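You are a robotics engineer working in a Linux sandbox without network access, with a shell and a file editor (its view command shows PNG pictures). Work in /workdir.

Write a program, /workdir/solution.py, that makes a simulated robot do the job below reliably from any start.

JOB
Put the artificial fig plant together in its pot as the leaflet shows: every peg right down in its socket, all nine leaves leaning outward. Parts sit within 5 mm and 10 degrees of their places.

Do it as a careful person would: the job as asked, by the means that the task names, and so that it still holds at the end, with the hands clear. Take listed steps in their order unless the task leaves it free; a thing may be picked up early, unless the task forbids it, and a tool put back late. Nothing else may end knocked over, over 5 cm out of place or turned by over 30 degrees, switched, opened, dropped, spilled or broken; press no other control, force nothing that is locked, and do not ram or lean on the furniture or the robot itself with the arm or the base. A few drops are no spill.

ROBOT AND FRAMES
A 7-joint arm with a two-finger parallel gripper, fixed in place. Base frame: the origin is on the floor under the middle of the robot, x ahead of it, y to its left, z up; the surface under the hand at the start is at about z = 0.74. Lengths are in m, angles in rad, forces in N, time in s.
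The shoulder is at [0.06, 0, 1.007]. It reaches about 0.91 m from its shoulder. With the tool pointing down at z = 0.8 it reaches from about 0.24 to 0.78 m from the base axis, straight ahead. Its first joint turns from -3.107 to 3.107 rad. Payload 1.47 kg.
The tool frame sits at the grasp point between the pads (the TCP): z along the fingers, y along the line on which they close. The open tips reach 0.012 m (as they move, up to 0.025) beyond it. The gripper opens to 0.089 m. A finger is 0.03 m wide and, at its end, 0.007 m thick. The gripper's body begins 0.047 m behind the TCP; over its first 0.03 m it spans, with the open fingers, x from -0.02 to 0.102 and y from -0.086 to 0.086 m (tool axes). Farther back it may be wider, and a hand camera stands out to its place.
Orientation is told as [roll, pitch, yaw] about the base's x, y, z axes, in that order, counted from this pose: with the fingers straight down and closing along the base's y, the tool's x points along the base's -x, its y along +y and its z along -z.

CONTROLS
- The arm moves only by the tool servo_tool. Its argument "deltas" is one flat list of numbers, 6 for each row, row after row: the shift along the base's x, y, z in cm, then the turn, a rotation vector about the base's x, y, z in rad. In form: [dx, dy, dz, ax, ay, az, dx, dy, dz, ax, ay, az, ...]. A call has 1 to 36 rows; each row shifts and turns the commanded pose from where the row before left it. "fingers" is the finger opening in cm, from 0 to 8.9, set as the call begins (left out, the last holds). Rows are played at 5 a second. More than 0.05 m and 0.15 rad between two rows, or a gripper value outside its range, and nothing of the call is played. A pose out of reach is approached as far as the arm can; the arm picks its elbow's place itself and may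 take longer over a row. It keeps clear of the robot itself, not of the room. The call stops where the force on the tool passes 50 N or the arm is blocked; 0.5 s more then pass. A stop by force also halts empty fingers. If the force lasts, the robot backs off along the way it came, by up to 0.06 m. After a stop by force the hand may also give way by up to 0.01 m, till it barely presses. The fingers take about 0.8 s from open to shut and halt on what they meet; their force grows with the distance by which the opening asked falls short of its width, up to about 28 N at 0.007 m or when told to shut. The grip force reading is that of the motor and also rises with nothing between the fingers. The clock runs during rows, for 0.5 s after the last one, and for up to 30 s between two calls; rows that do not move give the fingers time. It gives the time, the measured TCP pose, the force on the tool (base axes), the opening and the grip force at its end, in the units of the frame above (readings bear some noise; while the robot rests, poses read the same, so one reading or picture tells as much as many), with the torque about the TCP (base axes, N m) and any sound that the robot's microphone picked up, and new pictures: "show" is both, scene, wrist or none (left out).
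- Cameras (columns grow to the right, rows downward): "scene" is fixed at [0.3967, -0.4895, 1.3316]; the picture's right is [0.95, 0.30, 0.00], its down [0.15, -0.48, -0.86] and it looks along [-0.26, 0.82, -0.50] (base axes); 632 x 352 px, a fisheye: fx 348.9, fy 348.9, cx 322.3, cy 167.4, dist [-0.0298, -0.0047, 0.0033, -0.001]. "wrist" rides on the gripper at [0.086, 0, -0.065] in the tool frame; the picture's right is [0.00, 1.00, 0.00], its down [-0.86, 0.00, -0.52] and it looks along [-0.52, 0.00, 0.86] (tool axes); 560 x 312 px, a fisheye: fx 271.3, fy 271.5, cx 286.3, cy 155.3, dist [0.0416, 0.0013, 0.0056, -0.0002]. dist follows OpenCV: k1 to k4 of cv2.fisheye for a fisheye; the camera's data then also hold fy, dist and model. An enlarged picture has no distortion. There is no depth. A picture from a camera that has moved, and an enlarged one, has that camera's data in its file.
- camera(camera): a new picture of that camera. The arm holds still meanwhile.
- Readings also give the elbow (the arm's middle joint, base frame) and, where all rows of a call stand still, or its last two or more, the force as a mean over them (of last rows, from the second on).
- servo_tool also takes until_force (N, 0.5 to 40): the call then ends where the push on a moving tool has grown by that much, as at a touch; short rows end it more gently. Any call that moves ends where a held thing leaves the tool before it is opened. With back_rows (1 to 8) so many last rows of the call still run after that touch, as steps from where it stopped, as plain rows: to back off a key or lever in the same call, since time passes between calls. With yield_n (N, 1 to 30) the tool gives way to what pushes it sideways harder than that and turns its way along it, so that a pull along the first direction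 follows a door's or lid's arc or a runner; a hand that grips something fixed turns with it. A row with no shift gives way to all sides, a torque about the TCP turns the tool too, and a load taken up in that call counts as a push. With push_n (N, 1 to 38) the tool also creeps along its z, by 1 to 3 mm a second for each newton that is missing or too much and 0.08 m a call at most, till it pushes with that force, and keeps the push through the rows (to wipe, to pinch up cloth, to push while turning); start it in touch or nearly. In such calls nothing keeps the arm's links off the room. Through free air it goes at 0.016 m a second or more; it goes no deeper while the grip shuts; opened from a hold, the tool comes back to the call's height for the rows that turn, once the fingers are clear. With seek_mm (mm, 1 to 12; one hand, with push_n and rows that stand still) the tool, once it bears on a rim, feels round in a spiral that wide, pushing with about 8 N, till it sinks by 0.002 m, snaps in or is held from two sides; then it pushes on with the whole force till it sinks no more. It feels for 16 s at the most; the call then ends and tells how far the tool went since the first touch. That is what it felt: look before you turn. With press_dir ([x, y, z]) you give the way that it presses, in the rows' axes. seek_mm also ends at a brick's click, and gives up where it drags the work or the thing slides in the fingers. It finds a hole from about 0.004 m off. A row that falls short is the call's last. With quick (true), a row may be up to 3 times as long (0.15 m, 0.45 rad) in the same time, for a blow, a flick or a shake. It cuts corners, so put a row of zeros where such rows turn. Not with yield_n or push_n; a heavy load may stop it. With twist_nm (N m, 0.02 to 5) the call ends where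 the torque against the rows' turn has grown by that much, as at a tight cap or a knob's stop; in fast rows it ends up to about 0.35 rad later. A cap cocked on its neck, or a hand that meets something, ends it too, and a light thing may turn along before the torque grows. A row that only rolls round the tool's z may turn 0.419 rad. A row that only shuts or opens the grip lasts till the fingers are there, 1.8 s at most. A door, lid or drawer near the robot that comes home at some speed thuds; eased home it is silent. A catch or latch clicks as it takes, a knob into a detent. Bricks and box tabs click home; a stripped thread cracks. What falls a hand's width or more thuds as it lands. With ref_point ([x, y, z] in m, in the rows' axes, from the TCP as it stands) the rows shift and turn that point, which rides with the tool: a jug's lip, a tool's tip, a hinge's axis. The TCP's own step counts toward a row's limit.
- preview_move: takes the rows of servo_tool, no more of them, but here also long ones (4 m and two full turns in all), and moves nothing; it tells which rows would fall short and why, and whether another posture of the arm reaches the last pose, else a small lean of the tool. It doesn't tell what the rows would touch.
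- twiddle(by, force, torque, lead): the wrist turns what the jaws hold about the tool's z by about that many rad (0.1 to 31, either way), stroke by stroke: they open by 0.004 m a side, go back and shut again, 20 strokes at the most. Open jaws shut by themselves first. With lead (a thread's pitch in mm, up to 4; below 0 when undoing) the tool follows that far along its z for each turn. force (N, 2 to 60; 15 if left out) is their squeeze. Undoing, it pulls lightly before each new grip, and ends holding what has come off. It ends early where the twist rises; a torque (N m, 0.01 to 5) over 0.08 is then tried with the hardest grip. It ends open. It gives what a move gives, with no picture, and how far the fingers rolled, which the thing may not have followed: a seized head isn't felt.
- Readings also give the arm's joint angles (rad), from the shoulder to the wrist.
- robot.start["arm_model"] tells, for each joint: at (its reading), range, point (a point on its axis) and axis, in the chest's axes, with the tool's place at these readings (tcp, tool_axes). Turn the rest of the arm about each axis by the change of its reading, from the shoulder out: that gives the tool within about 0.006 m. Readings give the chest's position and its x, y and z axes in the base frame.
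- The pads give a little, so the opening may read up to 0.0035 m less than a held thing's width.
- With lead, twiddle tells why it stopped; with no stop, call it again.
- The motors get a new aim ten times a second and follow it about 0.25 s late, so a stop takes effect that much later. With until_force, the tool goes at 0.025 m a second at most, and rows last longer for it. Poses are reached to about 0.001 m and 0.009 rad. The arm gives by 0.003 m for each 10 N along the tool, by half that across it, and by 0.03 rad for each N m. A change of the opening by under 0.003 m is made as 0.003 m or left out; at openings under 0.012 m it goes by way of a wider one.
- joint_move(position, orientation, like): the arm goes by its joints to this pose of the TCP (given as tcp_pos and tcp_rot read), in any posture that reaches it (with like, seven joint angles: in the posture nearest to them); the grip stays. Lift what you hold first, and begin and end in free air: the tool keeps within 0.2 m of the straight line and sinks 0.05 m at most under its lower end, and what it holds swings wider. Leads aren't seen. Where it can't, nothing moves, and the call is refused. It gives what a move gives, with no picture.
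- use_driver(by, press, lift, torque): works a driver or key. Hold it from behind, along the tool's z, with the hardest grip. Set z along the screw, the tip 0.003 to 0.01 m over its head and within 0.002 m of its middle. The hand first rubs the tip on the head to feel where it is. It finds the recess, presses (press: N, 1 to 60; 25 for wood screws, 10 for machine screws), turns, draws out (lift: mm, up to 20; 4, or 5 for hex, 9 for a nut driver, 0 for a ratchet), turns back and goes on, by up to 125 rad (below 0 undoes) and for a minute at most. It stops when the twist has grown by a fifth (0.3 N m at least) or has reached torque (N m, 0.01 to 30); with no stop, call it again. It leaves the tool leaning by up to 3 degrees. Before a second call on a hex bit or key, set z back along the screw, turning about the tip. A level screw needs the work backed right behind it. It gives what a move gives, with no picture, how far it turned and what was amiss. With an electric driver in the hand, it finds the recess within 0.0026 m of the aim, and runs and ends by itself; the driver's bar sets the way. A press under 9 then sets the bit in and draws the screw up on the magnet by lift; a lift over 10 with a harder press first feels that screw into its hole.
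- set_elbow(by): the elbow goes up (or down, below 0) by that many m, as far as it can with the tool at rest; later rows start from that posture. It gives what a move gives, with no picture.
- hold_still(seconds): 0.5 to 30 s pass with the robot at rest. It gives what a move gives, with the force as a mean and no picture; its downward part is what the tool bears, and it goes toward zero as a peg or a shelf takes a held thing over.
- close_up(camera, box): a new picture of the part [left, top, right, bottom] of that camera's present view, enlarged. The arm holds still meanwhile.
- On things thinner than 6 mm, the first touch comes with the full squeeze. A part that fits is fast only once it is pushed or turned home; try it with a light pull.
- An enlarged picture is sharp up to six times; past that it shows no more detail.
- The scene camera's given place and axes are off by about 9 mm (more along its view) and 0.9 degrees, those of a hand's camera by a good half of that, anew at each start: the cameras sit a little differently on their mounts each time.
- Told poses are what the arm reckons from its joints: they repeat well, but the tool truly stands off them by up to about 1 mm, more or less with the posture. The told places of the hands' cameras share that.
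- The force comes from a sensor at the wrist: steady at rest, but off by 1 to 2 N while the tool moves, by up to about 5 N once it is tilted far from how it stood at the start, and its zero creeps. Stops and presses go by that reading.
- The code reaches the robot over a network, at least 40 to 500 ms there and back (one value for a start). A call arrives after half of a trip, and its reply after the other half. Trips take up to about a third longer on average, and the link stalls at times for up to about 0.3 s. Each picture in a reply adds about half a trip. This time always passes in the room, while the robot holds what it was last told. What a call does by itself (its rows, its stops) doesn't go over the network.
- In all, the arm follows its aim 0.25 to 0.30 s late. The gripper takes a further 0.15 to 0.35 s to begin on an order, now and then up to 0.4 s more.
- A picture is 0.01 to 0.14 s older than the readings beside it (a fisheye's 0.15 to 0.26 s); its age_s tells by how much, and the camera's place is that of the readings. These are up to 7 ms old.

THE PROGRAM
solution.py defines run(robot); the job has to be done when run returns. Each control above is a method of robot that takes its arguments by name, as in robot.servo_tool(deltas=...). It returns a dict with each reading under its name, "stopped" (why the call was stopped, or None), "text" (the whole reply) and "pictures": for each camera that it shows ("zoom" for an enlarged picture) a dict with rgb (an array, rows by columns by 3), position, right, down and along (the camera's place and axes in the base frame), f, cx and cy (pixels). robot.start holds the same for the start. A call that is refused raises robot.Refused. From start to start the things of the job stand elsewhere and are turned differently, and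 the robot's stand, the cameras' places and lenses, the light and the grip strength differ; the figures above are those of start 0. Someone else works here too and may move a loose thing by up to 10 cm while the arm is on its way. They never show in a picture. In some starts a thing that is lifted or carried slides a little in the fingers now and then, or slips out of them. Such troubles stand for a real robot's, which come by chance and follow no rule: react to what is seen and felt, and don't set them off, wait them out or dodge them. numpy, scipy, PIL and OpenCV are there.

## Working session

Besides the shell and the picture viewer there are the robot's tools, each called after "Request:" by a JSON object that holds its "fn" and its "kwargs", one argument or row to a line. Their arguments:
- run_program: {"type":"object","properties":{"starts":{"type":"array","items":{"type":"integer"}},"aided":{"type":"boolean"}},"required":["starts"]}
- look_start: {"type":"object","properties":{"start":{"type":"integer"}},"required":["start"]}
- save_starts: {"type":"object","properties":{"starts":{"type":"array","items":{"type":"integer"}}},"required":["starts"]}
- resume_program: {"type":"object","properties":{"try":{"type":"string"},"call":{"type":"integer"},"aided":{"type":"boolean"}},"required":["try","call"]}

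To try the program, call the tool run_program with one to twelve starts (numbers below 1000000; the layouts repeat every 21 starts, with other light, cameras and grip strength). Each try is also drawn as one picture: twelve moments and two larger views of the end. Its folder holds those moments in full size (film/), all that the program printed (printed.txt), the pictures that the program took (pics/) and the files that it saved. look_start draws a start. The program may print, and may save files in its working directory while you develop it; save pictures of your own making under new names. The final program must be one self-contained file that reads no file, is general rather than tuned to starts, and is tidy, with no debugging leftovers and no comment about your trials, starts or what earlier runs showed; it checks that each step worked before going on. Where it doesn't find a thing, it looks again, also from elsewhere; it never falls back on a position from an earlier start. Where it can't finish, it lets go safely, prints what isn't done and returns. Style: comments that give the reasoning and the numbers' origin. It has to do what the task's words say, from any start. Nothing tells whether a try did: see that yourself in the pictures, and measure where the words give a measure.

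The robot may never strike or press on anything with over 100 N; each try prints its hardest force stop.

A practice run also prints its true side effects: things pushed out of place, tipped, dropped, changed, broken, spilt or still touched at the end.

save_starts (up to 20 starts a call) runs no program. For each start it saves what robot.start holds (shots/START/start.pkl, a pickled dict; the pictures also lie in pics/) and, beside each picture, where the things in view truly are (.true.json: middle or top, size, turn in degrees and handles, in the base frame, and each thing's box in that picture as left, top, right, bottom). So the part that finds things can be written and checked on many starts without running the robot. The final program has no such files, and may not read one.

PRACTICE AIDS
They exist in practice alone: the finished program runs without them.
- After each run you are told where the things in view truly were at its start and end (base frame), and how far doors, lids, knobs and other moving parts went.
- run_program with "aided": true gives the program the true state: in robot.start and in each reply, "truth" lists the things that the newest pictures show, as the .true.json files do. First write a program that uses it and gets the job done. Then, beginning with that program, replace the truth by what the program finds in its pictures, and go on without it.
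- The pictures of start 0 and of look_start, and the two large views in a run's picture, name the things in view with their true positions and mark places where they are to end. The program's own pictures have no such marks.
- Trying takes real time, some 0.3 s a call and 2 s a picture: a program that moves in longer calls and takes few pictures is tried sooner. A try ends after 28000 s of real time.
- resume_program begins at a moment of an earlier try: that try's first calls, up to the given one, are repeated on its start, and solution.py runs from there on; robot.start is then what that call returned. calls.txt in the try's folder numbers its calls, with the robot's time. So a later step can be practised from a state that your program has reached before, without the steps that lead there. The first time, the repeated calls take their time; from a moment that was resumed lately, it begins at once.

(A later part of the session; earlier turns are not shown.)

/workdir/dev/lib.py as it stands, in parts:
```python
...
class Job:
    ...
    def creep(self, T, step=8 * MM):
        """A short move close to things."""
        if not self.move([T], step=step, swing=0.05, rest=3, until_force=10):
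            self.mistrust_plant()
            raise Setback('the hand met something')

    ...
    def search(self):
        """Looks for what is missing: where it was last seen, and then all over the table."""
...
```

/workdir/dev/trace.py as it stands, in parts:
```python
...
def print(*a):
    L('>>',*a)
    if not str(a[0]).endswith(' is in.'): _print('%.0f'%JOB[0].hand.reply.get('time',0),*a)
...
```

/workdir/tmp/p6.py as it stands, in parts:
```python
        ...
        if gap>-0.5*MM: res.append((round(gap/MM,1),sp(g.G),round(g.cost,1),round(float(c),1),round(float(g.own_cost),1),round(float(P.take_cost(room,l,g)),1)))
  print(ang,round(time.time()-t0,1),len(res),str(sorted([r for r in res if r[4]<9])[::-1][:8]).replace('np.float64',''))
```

Request:
{"fn": "resume_program", "kwargs": {
  "try": "015_start1",
  "call": 110,
  "aided": true
}}

```text
start 1: the program ran to its end; ended at 1195 s after 565 calls; force stops 0; side effects: none; picture: runs/019_start1/film.png
truly, at the start (base frame, m): white plant pot middle [0.496, -0.13, 0.784], turned -95.0 degrees; gravel bed middle [0.309, -0.127, 0.748], turned -119.0 degrees; long trunk piece middle [0.361, 0.007, 0.782], turned -101.0 degrees; large plastic leaf middle [0.602, 0.092, 0.744], turned 68.0 degrees; large plastic leaf middle [0.527, 0.243, 0.797], turned 0.0 degrees; large plastic leaf middle [0.608, 0.386, 0.744], turned -26.0 degrees; medium trunk piece middle [0.274, 0.224, 0.777], turned 17.0 degrees; medium plastic leaf middle [0.551, -0.346, 0.8], turned 0.0 degrees; medium plastic leaf middle [0.551, -0.426, 0.8], turned 0.0 degrees; medium plastic leaf middle [0.551, -0.506, 0.8], turned 0.0 degrees; short trunk piece middle [0.375, 0.238, 0.778], turned 153.0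 degrees; small plastic leaf middle [0.394, -0.254, 0.744], turned -24.0 degrees; small plastic leaf middle [0.293, -0.345, 0.744], turned 45.0 degrees; small plastic leaf middle [0.391, -0.471, 0.759], turned -4.0 degrees; plastic bud middle [0.388, -0.522, 0.784], turned -90.0 degrees; stem holder middle [0.422, 0.243, 0.753], turned -90.0 degrees
truly, at the end (base frame, m): white plant pot middle [0.496, -0.13, 0.784], turned -95.0 degrees; gravel bed middle [0.495, -0.13, 0.82], turned -23.0 degrees; long trunk piece middle [0.504, -0.127, 0.851], turned 24.0 degrees; large plastic leaf middle [0.423, -0.078, 0.909], turned 144.0 degrees; large plastic leaf middle [0.487, -0.22, 0.909], turned -96.0 degrees; large plastic leaf middle [0.578, -0.093, 0.909], turned 24.0 degrees; medium trunk piece middle [0.489, -0.133, 0.91], turned 24.0 degrees; medium plastic leaf middle [0.432, -0.158, 0.967], turned -156.0 degrees; medium plastic leaf middle [0.502, -0.061, 0.967], turned 84.0 degrees; medium plastic leaf middle [0.553, -0.169, 0.967], turned -36.0 degrees; short trunk piece middle [0.491, -0.126, 0.961], turned 143.0 degrees; small plastic leaf middle [0.543, -0.111, 1.011], turned 23.0 degrees; small plastic leaf middle [0.489, -0.181, 1.011], turned -97.0 degrees; small plastic leaf middle [0.456, -0.099, 1.011], turned 143.0 degrees; plastic bud middle [0.496, -0.13, 1.013], turned 174.0 degrees
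1016 Setback: the small leaf does not go in.
lacking 0 cpu 37
```

```bash
cd /workdir; dev/lg 019 ">>|TAKE|sits|review|REVIEW|SEARCH|Error" 400
```

```text
 217.0 #111 REVIEW
 234.6 #119 reviewed gravel bed [0.1,0.6,0.6,0.4,0.4,0.1]; long trunk [0.0,-0.0,-0.8,0.1,0.1,0.4];
 234.6 #119 >> The long trunk is in.
 234.6 #119 TAKE small leaf [ 0.357 -0.237 0.75 ] tilt 62 False
 272.4 #138 TAKE large leaf [0.578 0.034 0.752] tilt 41 True
 312.5 #165 sits large leaf [0.04,-0.17,0.27,0.6,4.12,0.02] lean 6.9
 312.5 #165 >> The large leaf is in.
 312.5 #165 TAKE large leaf [0.473 0.243 0.766] tilt 3 True
 358.8 #192 sits large leaf [0.05,-0.03,0.21,-0.04,3.53,-0.33] lean 5.5
 358.8 #192 >> The large leaf is in.
 358.8 #192 TAKE medium leaf [ 0.512 -0.346 0.765] tilt 3 False
 411.2 #214 TAKE large leaf [0.553 0.412 0.752] tilt 41 True
 456.7 #242 sits large leaf [0.04,-0.06,0.36,0.21,3.3,0.26] lean 3.3
 456.7 #242 >> The large leaf is in.
 456.7 #242 TAKE medium trunk [0.282 0.226 0.759] tilt 0 True
 517.5 #271 sits medium trunk [-0.06,0.17,-0.79,0.1,0.01,0.05] lean 0.2
 517.5 #271 >> The medium trunk is in.
 517.5 #271 TAKE medium leaf [ 0.511 -0.426 0.766] tilt 3 True
 559.6 #301 sits medium leaf [0.01,-0.06,0.05,-0.42,3.74,0.01] lean 6.0
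 559.6 #301 >> The medium leaf is in.
 559.6 #301 TAKE medium leaf [0.579 0.22 0.751] tilt 52 True
 605.4 #325 sits medium leaf [0.01,-0.09,0.24,0.66,4.39,0.06] lean 5.6
 605.4 #325 >> The medium leaf is in.
 605.4 #325 TAKE medium leaf [ 0.511 -0.506 0.766] tilt 4 True
 658.3 #354 sits medium leaf [0.01,0.17,0.26,-1.08,3.43,0.1] lean 3.5
 658.3 #354 >> The medium leaf is in.
 658.3 #354 TAKE short trunk [0.381 0.235 0.765] tilt 1 True
 705.7 #382 sits short trunk [0.12,-0.03,-0.7,-0.01,-0.09,-0.02] lean 0.3
 705.7 #382 >> The short trunk is in.
 705.7 #382 TAKE small leaf [0.321 0.42 0.75 ] tilt 61 True
 770.8 #419 sits small leaf [0.03,-0.22,0.27,0.94,2.87,0.52] lean 5.2
 770.8 #419 >> The small leaf is in.
 770.8 #419 TAKE small leaf [ 0.264 -0.373 0.751] tilt 62 False
 814.3 #441 TAKE small leaf [0.36 0.419 0.75 ] tilt 61 True
 861.4 #469 sits small leaf [0.04,0.4,0.2,-1.11,4.37,0.02] lean 5.1
 861.4 #469 >> The small leaf is in.
 861.4 #469 TAKE small leaf [ 0.351 -0.467 0.765] tilt 63 False
 903.9 #491 TAKE small leaf [ 0.28 -0.54 0.749] tilt 61 True
1016.0 #582 sits small leaf [0.04,0.4,0.2,-1.11,4.37,0.02] lean 5.6
1016.0 #582 >> Setback: the small leaf does not go in.
1039.1 #591 TAKE small leaf [0.376 0.418 0.751] tilt 63 False
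1069.8 #610 TAKE small leaf [0.3 0.42 0.75] tilt 61 True
1119.0 #638 sits small leaf [0.01,-0.01,0.22,-0.16,3.08,-0.45] lean 2.9
1119.0 #638 >> The small leaf is in.
1119.0 #638 TAKE bud [ 0.389 -0.524 0.76 ] tilt 1 True
1174.4 #667 sits bud [0.14,-0.22,0.32,-0.53,0.23,0.1] lean 0.2
1174.4 #667 >> The bud is in.
1174.4 #667 REVIEW
1195.0 #675 reviewed gravel bed [0.3,0.1,0.0,0.2,0.1,0.2]; long trunk [-0.0,-0.1,-2.2,0.4,-1.4,1.7]; large leaf [0.6,-0.5,-0.2,1.6,3.4,0.3]; large leaf [-0.6,0.0,0.6,0.3,0.4,0.4]; large leaf [0.5,0.6,0.1,-1.5,2.8,0.7]; medium trunk [0.3,0.1,-0.3,-0.8,3.8,0.4]; medium leaf [-0.0,-0.1,0.4,0.3,-0.2,-0.2]; medium leaf [0.4,0.1,-0.9,-2.0,3.2,-0.4]; medium leaf [0.4,-0.3,-1.3,0.4,3.9,0.1]; short trunk [
```

View /workdir/runs/019_start1/film.png

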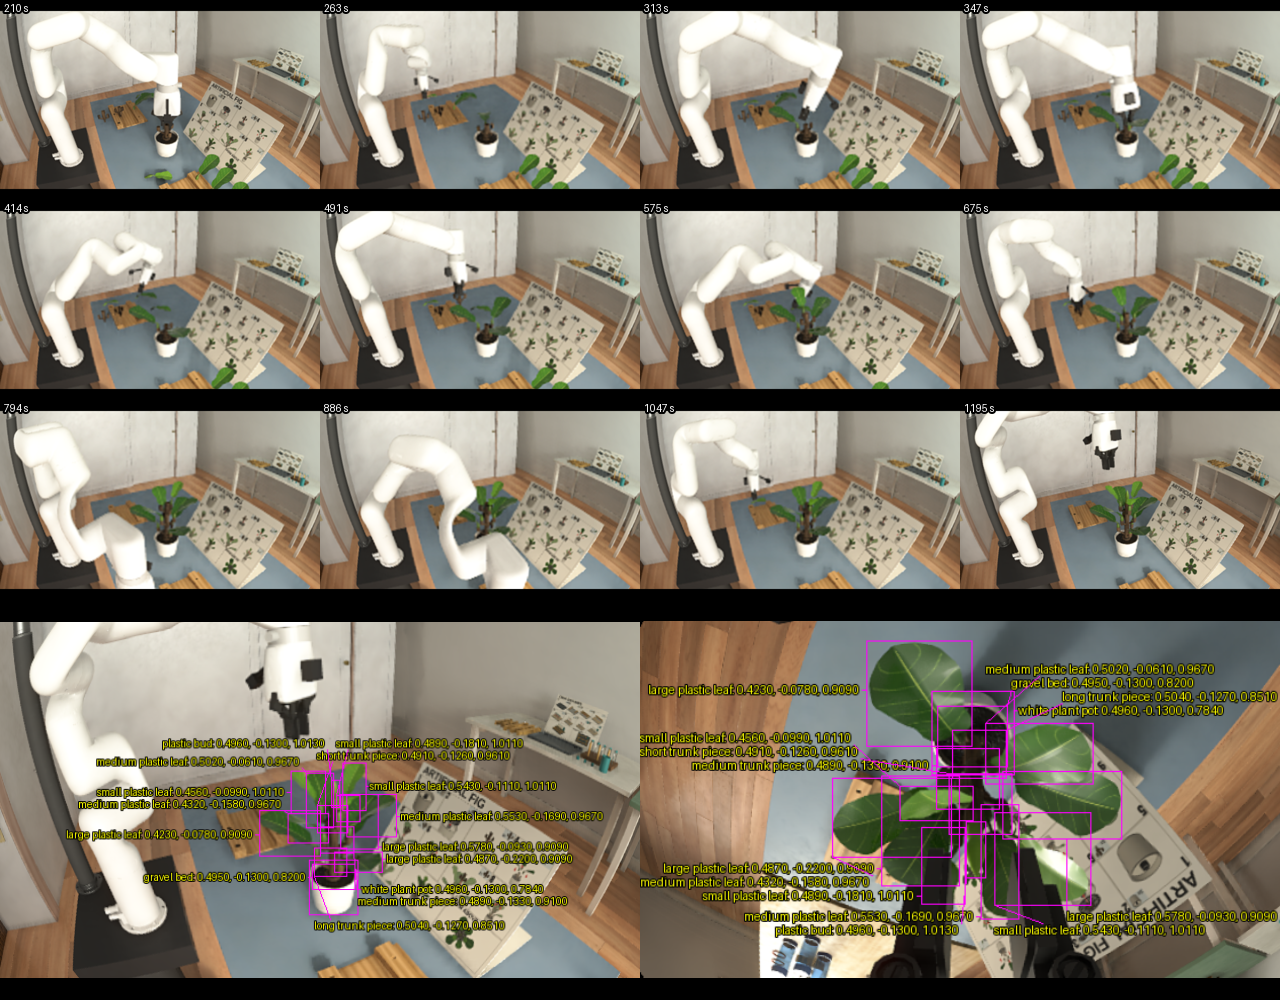

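```bash
cd /workdir; awk '$1>=925 && $1<=985' runs/019_start1/log.txt | grep -v truth | sed 's/np.float64//g; s/, /,/g; s/  */ /g; s/stopped in row \([0-9]*\): the force on the tool changed.*/STOP\1/; s/until_force/uf/' | cut -c1-110 | grep -v '@ reset' | head -90
```

```text
 925.5 #506 @ [0.06,-0.07,-0.24] aim [-0.12,0.26,-0.08]
 925.5 #506 fit small leaf r2.0 a 0.81 [-0.69,0.1,0.4,0.28,1.88,-1.01]
 925.5 #506 INSERT
 925.5 #507 servo 28 {} p [0.4832,-0.1192,1.1091] F [-0.2,-0.2,1.3] w 0.0125 
 932.1 #508 @ [-0.17,0.3,-0.04] aim [-0.23,0.36,0.2]
 932.1 #508 fit short trunk r5.0 a 0.96 [-0.07,-0.05,-0.55,0.03,-0.01,0.03]
 932.1 #508 fit small leaf r2.0 a 0.88 [-0.42,-0.13,-0.04,-0.32,-0.57,-0.19]
 932.1 #509 servo 13 {'uf': 10} p [0.4826,-0.1195,1.033] F [-0.2,0.0,1.6] w 0.0125 
 936.6 #510 @ [0.65,-0.06,0.2] aim [0.83,-0.36,0.24]
 936.6 #510 fit short trunk r3.0 a 0.98 [0.24,-0.24,0.35,0.15,-0.35,-0.09]
 936.6 #510 fit small leaf r2.0 a 0.80 [0.02,0.07,0.02,0.61,-0.03,1.27]
 936.6 #511 servo 5 {'uf': 10} p [0.4817,-0.119,1.0252] F [-0.5,0.0,1.5] w 0.0125 
 938.6 #512 @ [0.35,0.21,-0.28] aim [-0.31,0.27,-0.49]
 938.6 #512 fit short trunk r1.5 a 0.97 [-0.22,-0.09,0.07,-0.03,0.0,-0.03]
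 938.6 #512 fit small leaf r2.0 a 0.76 [0.22,-0.02,-0.12,0.05,-1.09,0.19]
 938.6 #512 fit small leaf r8.0 a 0.91 [6.68,0.28,-2.33,-0.15,-4.83,-1.05]
 938.6 #513 servo 5 {'uf': 10} p [0.4862,-0.1225,1.0296] F [-0.4,-0.2,1.2] w 0.0125 
 940.5 #514 @ [0.38,0.01,0.26] aim [0.04,-0.2,0.55]
 940.5 #514 fit short trunk r1.5 a 0.94 [0.2,-0.02,-0.01,-0.09,0.01,-0.05]
 940.5 #514 fit small leaf r2.0 a 0.84 [0.3,0.06,-0.14,-0.27,-0.45,-1.07]
 940.5 #515 servo 21 {'uf': 5} p [0.4868,-0.1224,1.023] F [-0.6,0.0,2.6] w 0.0125 STOP9
 943.2 #516 fit short trunk r3.0 a 0.97 [-0.36,-0.79,-0.13,-1.1,0.97,0.11]
 943.2 #516 fit small leaf r2.0 a 0.85 [0.51,0.05,-0.23,0.17,-0.65,0.3]
 943.2 #517 servo 5 {'uf': 10} p [0.4858,-0.1208,1.0292] F [-0.5,-0.4,1.2] w 0.0125 
 945.1 #518 @ [-0.06,-0.05,-0.03] aim [-0.06,-0.05,-0.03]
 945.1 #518 fit short trunk r1.5 a 0.95 [-0.1,0.37,0.03,1.24,-1.08,-0.09]
 945.1 #518 fit small leaf r2.0 a 0.85 [-0.01,-0.03,-0.02,-0.19,-0.29,-0.15]
 945.1 #519 servo 4 {'uf': 10} p [0.4866,-0.1222,1.0297] F [-0.3,0.0,1.4] w 0.0125 
 946.9 #520 @ [-0.56,0.12,-0.02] aim [-0.5,0.17,0.01]
 946.9 #520 fit short trunk r1.5 a 0.96 [-0.12,0.07,0.07,0.06,-0.09,-0.06]
 946.9 #520 fit small leaf r2.0 a 0.84 [0.04,0.0,0.0,-0.03,0.4,0.13]
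 946.9 #521 servo 4 {'uf': 10} p [0.4875,-0.1228,1.0296] F [-0.4,-0.1,1.3] w 0.0125 
 948.6 #522 @ [-0.33,0.2,-0.15] aim [0.23,0.08,-0.12]
 948.6 #522 fit short trunk r1.5 a 0.97 [0.09,-0.09,-0.03,0.05,-0.01,0.05]
 948.6 #522 fit small leaf r2.0 a 0.87 [0.11,0.01,-0.06,-0.1,-0.33,-0.27]
 948.6 #523 servo 21 {'uf': 5} p [0.4877,-0.1227,1.0223] F [-0.7,-0.4,1.8] w 0.0125 STOP10
 951.5 #524 fit short trunk r3.0 a 0.96 [0.07,-0.14,-0.16,-0.82,0.67,-0.02]
 951.5 #524 fit small leaf r2.0 a 0.80 [0.06,0.04,-0.02,0.25,0.25,0.12]
 951.5 #525 servo 15 {'uf': 8} p [0.4883,-0.123,1.0224] F [-0.4,-0.4,2.3] w 0.0125 STOP6
 953.5 #526 fit short trunk r3.0 a 0.94 [0.03,0.11,0.34,0.71,-0.47,0.17]
 953.5 #526 fit small leaf r2.0 a 0.82 [0.1,0.02,-0.04,0.17,0.18,0.35]
 953.5 #527 servo 15 {'uf': 14} p [0.4878,-0.1232,1.0219] F [-0.5,-0.6,3.3] w 0.0125 STOP11
 956.5 #528 fit short trunk r3.0 a 0.93 [0.22,0.31,-0.11,-0.52,-0.83,-0.09]
 956.5 #528 fit small leaf r2.0 a 0.90 [-0.72,-0.06,0.27,-0.01,0.33,0.21]
 956.5 #529 servo 6 {'uf': 10} p [0.4847,-0.1218,1.0289] F [-0.4,-0.4,1.4] w 0.0125 
 958.6 #530 @ [-0.14,1.06,-0.87] aim [-0.14,1.06,-0.87]
 958.6 #530 fit short trunk r1.5 a 0.96 [-0.23,-0.68,-0.25,0.01,1.07,0.59]
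 958.6 #530 fit small leaf r2.0 a 0.93 [0.44,-0.01,-0.13,-0.2,0.49,0.21]
 958.6 #531 servo 4 {'uf': 10} p [0.4857,-0.1225,1.0297] F [-0.5,-0.3,1.2] w 0.0125 
 960.4 #532 @ [-0.44,0.28,-0.41] aim [-0.31,-0.78,0.47]
 960.4 #532 fit short trunk r1.5 a 0.95 [-0.25,0.06,0.0,-0.11,0.03,-0.05]
 960.4 #532 fit small leaf r2.0 a 0.90 [0.02,-0.0,-0.02,-0.04,0.37,0.09]
 960.4 #533 servo 4 {'uf': 10} p [0.4864,-0.1221,1.029] F [-0.6,-0.4,1.3] w 0.0125 
 962.1 #534 @ [-0.36,0.35,-0.59] aim [0.09,0.07,-0.19]
 962.1 #534 fit short trunk r1.5 a 0.98 [-0.01,0.09,0.02,-0.03,0.08,0.1]
 962.1 #534 fit small leaf r2.0 a 0.86 [-0.12,0.01,0.04,-0.16,-0.26,-0.77]
 962.1 #535 servo 21 {'uf': 5} p [0.4869,-0.1219,1.0233] F [-0.7,-0.1,2.5] w 0.0125 STOP9
 964.7 #536 fit short trunk r3.0 a 0.97 [0.07,-0.33,-0.08,-0.23,0.36,0.04]
 964.7 #536 fit small leaf r2.0 a 0.81 [0.32,0.04,-0.14,0.18,-1.23,0.14]
 964.7 #537 servo 16 {'uf': 8} p [0.4866,-0.122,1.0233] F [-0.6,-0.1,2.5] w 0.0125 STOP7
 966.9 #538 fit short trunk r3.0 a 0.98 [-0.31,-0.32,0.28,-0.23,0.02,-0.01]
 966.9 #538 fit small leaf r2.0 a 0.81 [0.2,-0.0,-0.08,0.05,0.31,0.28]
 966.9 #539 servo 16 {'uf': 14} p [0.4864,-0.1214,1.023] F [-1.2,-0.2,3.9] w 0.0125 STOP9
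 969.6 #540 fit short trunk r3.0 a 0.98 [0.31,-0.78,0.19,-1.05,1.07,0.08]
 969.6 #540 fit small leaf r2.0 a 0.79 [-0.46,-0.03,0.25,0.02,-0.46,-0.04]
 969.6 #540 fit small leaf r8.0 a 0.80 [-0.8,-0.03,0.38,0.02,-1.39,-0.24]
 969.6 #541 servo 5 {'uf': 10} p [0.4855,-0.1208,1.0285] F [-0.8,-0.4,1.4] w 0.0125 
 971.5 #542 @ [-0.51,-0.86,-0.84] aim [-0.52,-0.86,-0.84]
 971.5 #542 fit short trunk r1.5 a 0.96 [-0.33,1.13,-0.16,1.51,-1.35,0.18]
 971.5 #542 fit small leaf r2.0 a 0.86 [-0.18,-0.06,0.03,-0.31,-1.29,-0.09]
 971.5 #543 servo 4 {'uf': 10} p [0.4865,-0.1215,1.03] F [-0.6,-0.2,1.3] w 0.0125 
 973.3 #544 @ [-0.17,-0.3,-0.62] aim [0.34,0.56,0.22]
 973.3 #544 fit short trunk r1.5 a 0.95 [0.1,0.04,-0.14,0.14,0.01,0.08]
 973.3 #544 fit small leaf r2.0 a 0.84 [-0.02,0.01,0.1,0.19,1.89,0.54]
 973.3 #545 servo 4 {'uf': 10} p [0.4869,-0.1226,1.0287] F [-0.5,-0.2,1.4] w 0.0125 
 975.0 #546 @ [-0.23,-0.16,-0.97] aim [-0.07,0.13,-0.35]
 975.0 #546 fit short trunk r1.5 a 0.95 [0.09,0.17,0.07,-0.02,-0.11,-0.12]
 975.0 #546 fit small leaf r2.0 a 0.85 [-0.24,-0.02,0.11,-0.01,0.86,-0.1]
 975.0 #547 servo 21 {'uf': 5} p [0.4875,-0.1225,1.0232] F [-0.8,-0.1,2.8] w 0.0125 STOP9
 977.6 #548 fit short trunk r3.0 a 0.96 [-0.3,-1.02,0.08,-1.06,0.82,0.1]
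 977.6 #548 fit small leaf r2.0 a 0.82 [0.04,0.05,-0.01,0.13,-0.14,-0.22]
 977.6 #549 servo 5 {'uf': 10} p [0.4848,-0.1222,1.0281] F [-0.7,-0.6,1.1] w 0.0125 
 979.5 #550 @ [-0.22,-0.69,-0.76] aim [-0.22,-0.7,-0.76]
 979.5 #550 fit short trunk r1.5 a 0.97 [-0.01,0.82,-0.13,1.15,-0.93,-0.09]
 979.5 #550 fit small leaf r2.0 a 0.85 [-0.08,-0.02,0.03,-0.26,0.06,-0.34]
 979.5 #551 servo 20 {'uf': 5} p [0.4844,-0.1223,1.0233] F [-0.8,-0.3,2.4] w 0.0125 STOP9
 982.1 #552 fit short trunk r3.0 a 0.98 [0.01,-0.4,0.16,-1.5,0.89,0.04]
 982.1 #552 fit small leaf r2.0 a 0.84 [0.28,0.03,-0.11,0.27,-0.21,0.3]
 982.1 #553 servo 5 {'uf': 10} p [0.4854,-0.1203,1.0283] F [-0.6,-0.3,1.5] w 0.0125 
 984.1 #554 @ [0.14,0.19,-0.9] aim [0.14,0.19,-0.89]
```

```bash
cd /workdir; python - <<'EOF'
import cv2,glob,numpy as np
fs=[glob.glob('runs/019_start1/v*_%d_*'%n)[0] for n in (503,506,510,512)]
cv2.imwrite('tmp/a.png',np.hstack([cv2.resize(cv2.imread(f),(480,480)) for f in fs]))
EOF
awk '$1>=903 && $1<=925.5' runs/019_start1/log.txt | grep -v truth | sed 's/np.float64//g; s/, /,/g; s/  */ /g' | cut -c1-110 | grep -E "fit|PINCH"; python - <<'EOF'
import re,numpy as np
L=open('/workdir/runs/019_start1/log.txt').read().split('\n')
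# successive tracking errors in fine moves
prev=None; D=[];A=[]
for i,l in enumerate(L):
    if ' servo ' in l: n=int(l.split('servo')[1].split()[0]); uf='until_force' in l
    m=re.search(r'@ \[(.*?)\] aim \[(.*?)\]',l)
    if '@ reset' in l: prev=None
    if m:
        e=np.array(eval(m[1])); a=np.array(eval(m[2]))
        if n<=7 and uf: A.append(a); D.append(e)
A=np.array(A);D=np.array(D); print(len(A),'aim err std',A.std(0),'lag1',[np.corrcoef(A[1:,k],A[:-1,k])[0,1].round(2) for k in range(3)],'cum err std',D.std(0))
EOF
```

```text
 903.9 #491 fit small leaf r8.0 a 0.98 [0.95,-0.08,-0.87,0.23,-1.08,-0.39]
 908.6 #494 fit small leaf r6.0 a 0.97 [-0.86,0.52,0.14,0.3,0.17,0.57]
 913.5 #496 fit small leaf r4.0 a 0.86 [0.97,0.64] [0.55,-0.42,-0.64,-0.12,-0.94,0.72]
 916.2 #498 fit small leaf r2.0 a 0.84 [0.97,0.59] [-0.19,0.14,0.14,0.07,0.14,-0.04]
 918.3 #500 fit small leaf r1.5 a 0.92 [0.98,0.8] [0.27,-0.16,-0.22,-0.1,-0.16,-0.04]
 920.0 #502 fit small leaf r1.5 a 0.88 [0.97,0.69] [-0.27,0.18,0.16,0.14,0.11,0.07]
 921.7 #503 PINCH small leaf [ 0.28 -0.541 0.749] tilt 60 spin -0 pitch 15
 925.5 #506 fit small leaf r2.0 a 0.81 [-0.69,0.1,0.4,0.28,1.88,-1.01]
95 aim err std [0.42203811 0.41059805 0.42162645] lag1 [np.float64(-0.2), np.float64(-0.25), np.float64(-0.24)] cum err std [0.59216214 0.71109774 0.55686562]Traceback (most recent call last):
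  File "<stdin>", line 2, in <module>
IndexError: list index out of range
```

View /workdir/tmp/a.png

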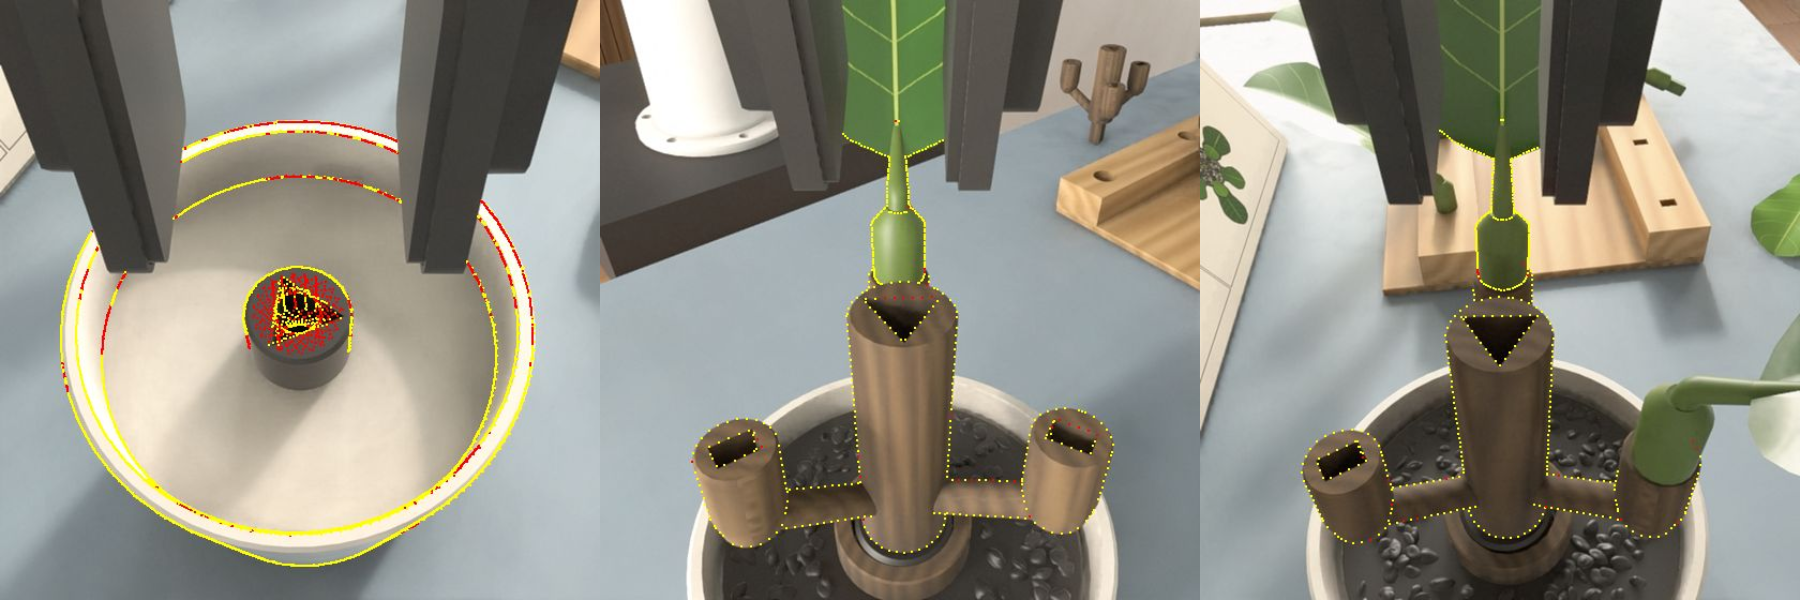

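```bash
cd /workdir; cat > dev/vc.py <<'EOF'
import cv2,glob,sys,numpy as np
# vc.py RUN call,call,... [size] [cols]
fs=[f for n in sys.argv[2].split(',') for f in sorted(glob.glob('/workdir/runs/%s*/v*_%s_*'%(sys.argv[1],n)))[:1]]
S=int(sys.argv[3]) if len(sys.argv)>3 else 450; C=int(sys.argv[4]) if len(sys.argv)>4 else 4
ims=[cv2.putText(cv2.resize(cv2.imread(f),(S,S)),f.split('/')[-1][5:-4],(3,14),0,0.45,(0,0,255),1) for f in fs]
C=min(C,len(ims)); ims+=[ims[0]*0]*(-len(ims)%C)
cv2.imwrite('/workdir/tmp/a.png',np.vstack([np.hstack(ims[k:k+C]) for k in range(0,len(ims),C)]))
EOF
python dev/vc.py 019 502,506,510,512
```

```text
(no output)
```

View /workdir/tmp/a.png

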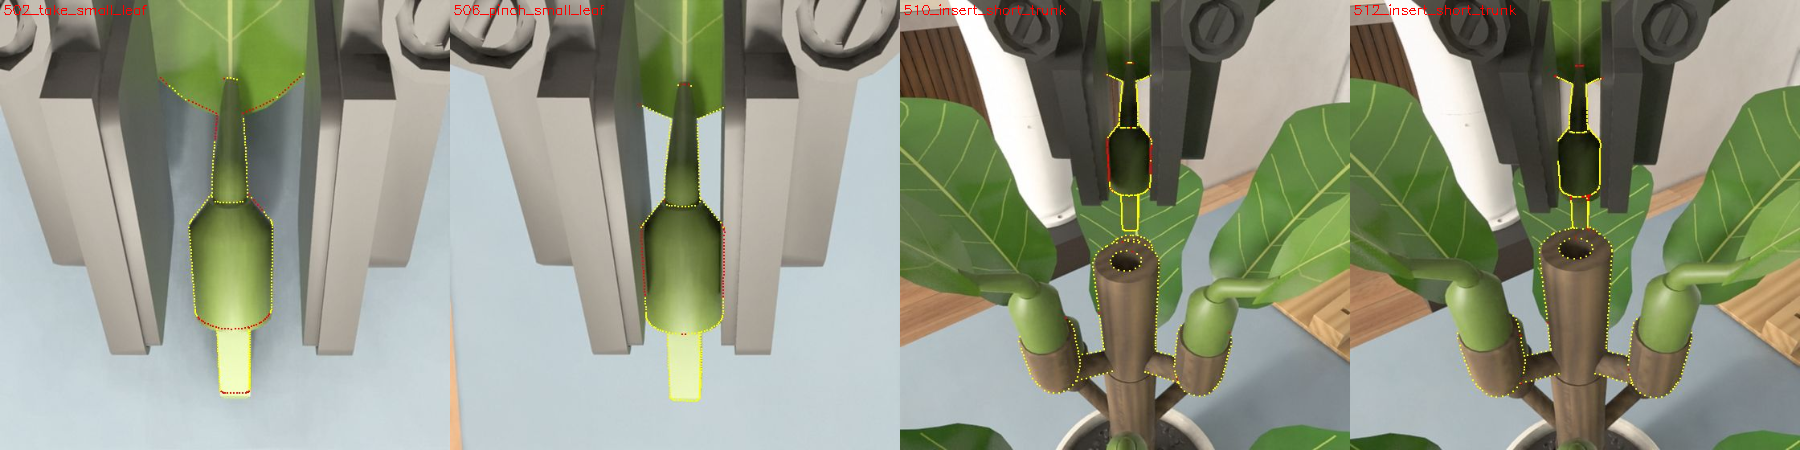

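```bash
cd /workdir; awk '$1>=1174.5' runs/019_start1/log.txt | grep -v truth | sed 's/np.float64//g; s/, /,/g; s/  */ /g' | cut -c12-120 | grep -E "fit"; python dev/vc.py 019 675 700
```

```text
 fit pot r4.0 a 0.96 [0.99,0.96,0.9,0.98] [0.09,0.19,1.83,-0.01,-0.02,0.0]
 fit gravel bed r3.0 a 0.76 [0.74,0.86,0.75,0.72] [0.34,0.14,0.0,0.24,0.1,0.25]
 fit gravel bed r10.0 a 0.75 [0.74,0.86,0.74,0.71] [0.28,0.17,0.0,0.27,0.29,-0.06]
 fit long trunk r5.0 a 0.77 [0.84,0.86,0.74,0.73] [-0.06,-0.44,-0.41,0.13,-0.98,0.36]
 fit long trunk r3.0 a 0.78 [0.52,0.87,0.8,0.73] [-0.0,-0.09,-1.49,0.22,-1.26,1.87]
 fit long trunk r10.0 a 0.78 [0.5,0.84,0.85,0.74] [-0.02,-0.06,-2.23,0.43,-1.4,1.72]
 fit large leaf r3.0 a 0.93 [0.97,0.85,0.94,0.92] [0.59,-0.53,-0.11,1.57,-0.56,0.34]
 fit large leaf r3.0 a 0.92 [0.94,0.95,0.9,0.84] [-0.59,0.01,0.54,0.31,-3.61,0.38]
 fit large leaf r3.0 a 0.92 [0.85,0.96,0.92,0.95] [0.47,0.63,0.18,-1.53,-1.15,0.6]
 fit medium trunk r3.0 a 0.81 [0.86,0.85,0.73,0.82] [0.34,0.07,-0.26,-0.79,3.83,0.43]
 fit medium leaf r3.0 a 0.93 [0.96,0.89,0.94,0.93] [-0.04,-0.08,0.44,0.3,-4.24,-0.19]
 fit medium leaf r3.0 a 0.93 [0.9,0.9,0.99,0.95] [0.42,0.08,-0.92,-1.98,-0.83,-0.42]
 fit medium leaf r3.0 a 0.93 [0.92,0.95,0.93,0.88] [0.53,-0.29,-1.31,0.38,-0.08,0.1]
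 fit short trunk r3.0 a 0.85 [0.87,0.79,0.89,0.88] [-0.53,-0.24,-1.1,0.58,-3.81,-1.43]
 fit small leaf r3.0 a 0.92 [0.99,0.91,0.87,0.91] [0.19,-0.09,-0.04,-1.49,-0.71,-0.32]
 fit small leaf r3.0 a 0.86 [0.87,0.91,0.82,0.8] [0.11,-0.07,0.61,0.47,-3.04,-0.26]
 fit small leaf r3.0 a 0.91 [0.91,0.98,0.89,0.88] [0.21,-0.33,-0.11,1.64,-0.49,-0.15]
 fit bud r3.0 a 0.90 [0.85,0.94,0.9,0.9] [0.62,-0.29,-0.09,-0.04,1.29,0.09]
```

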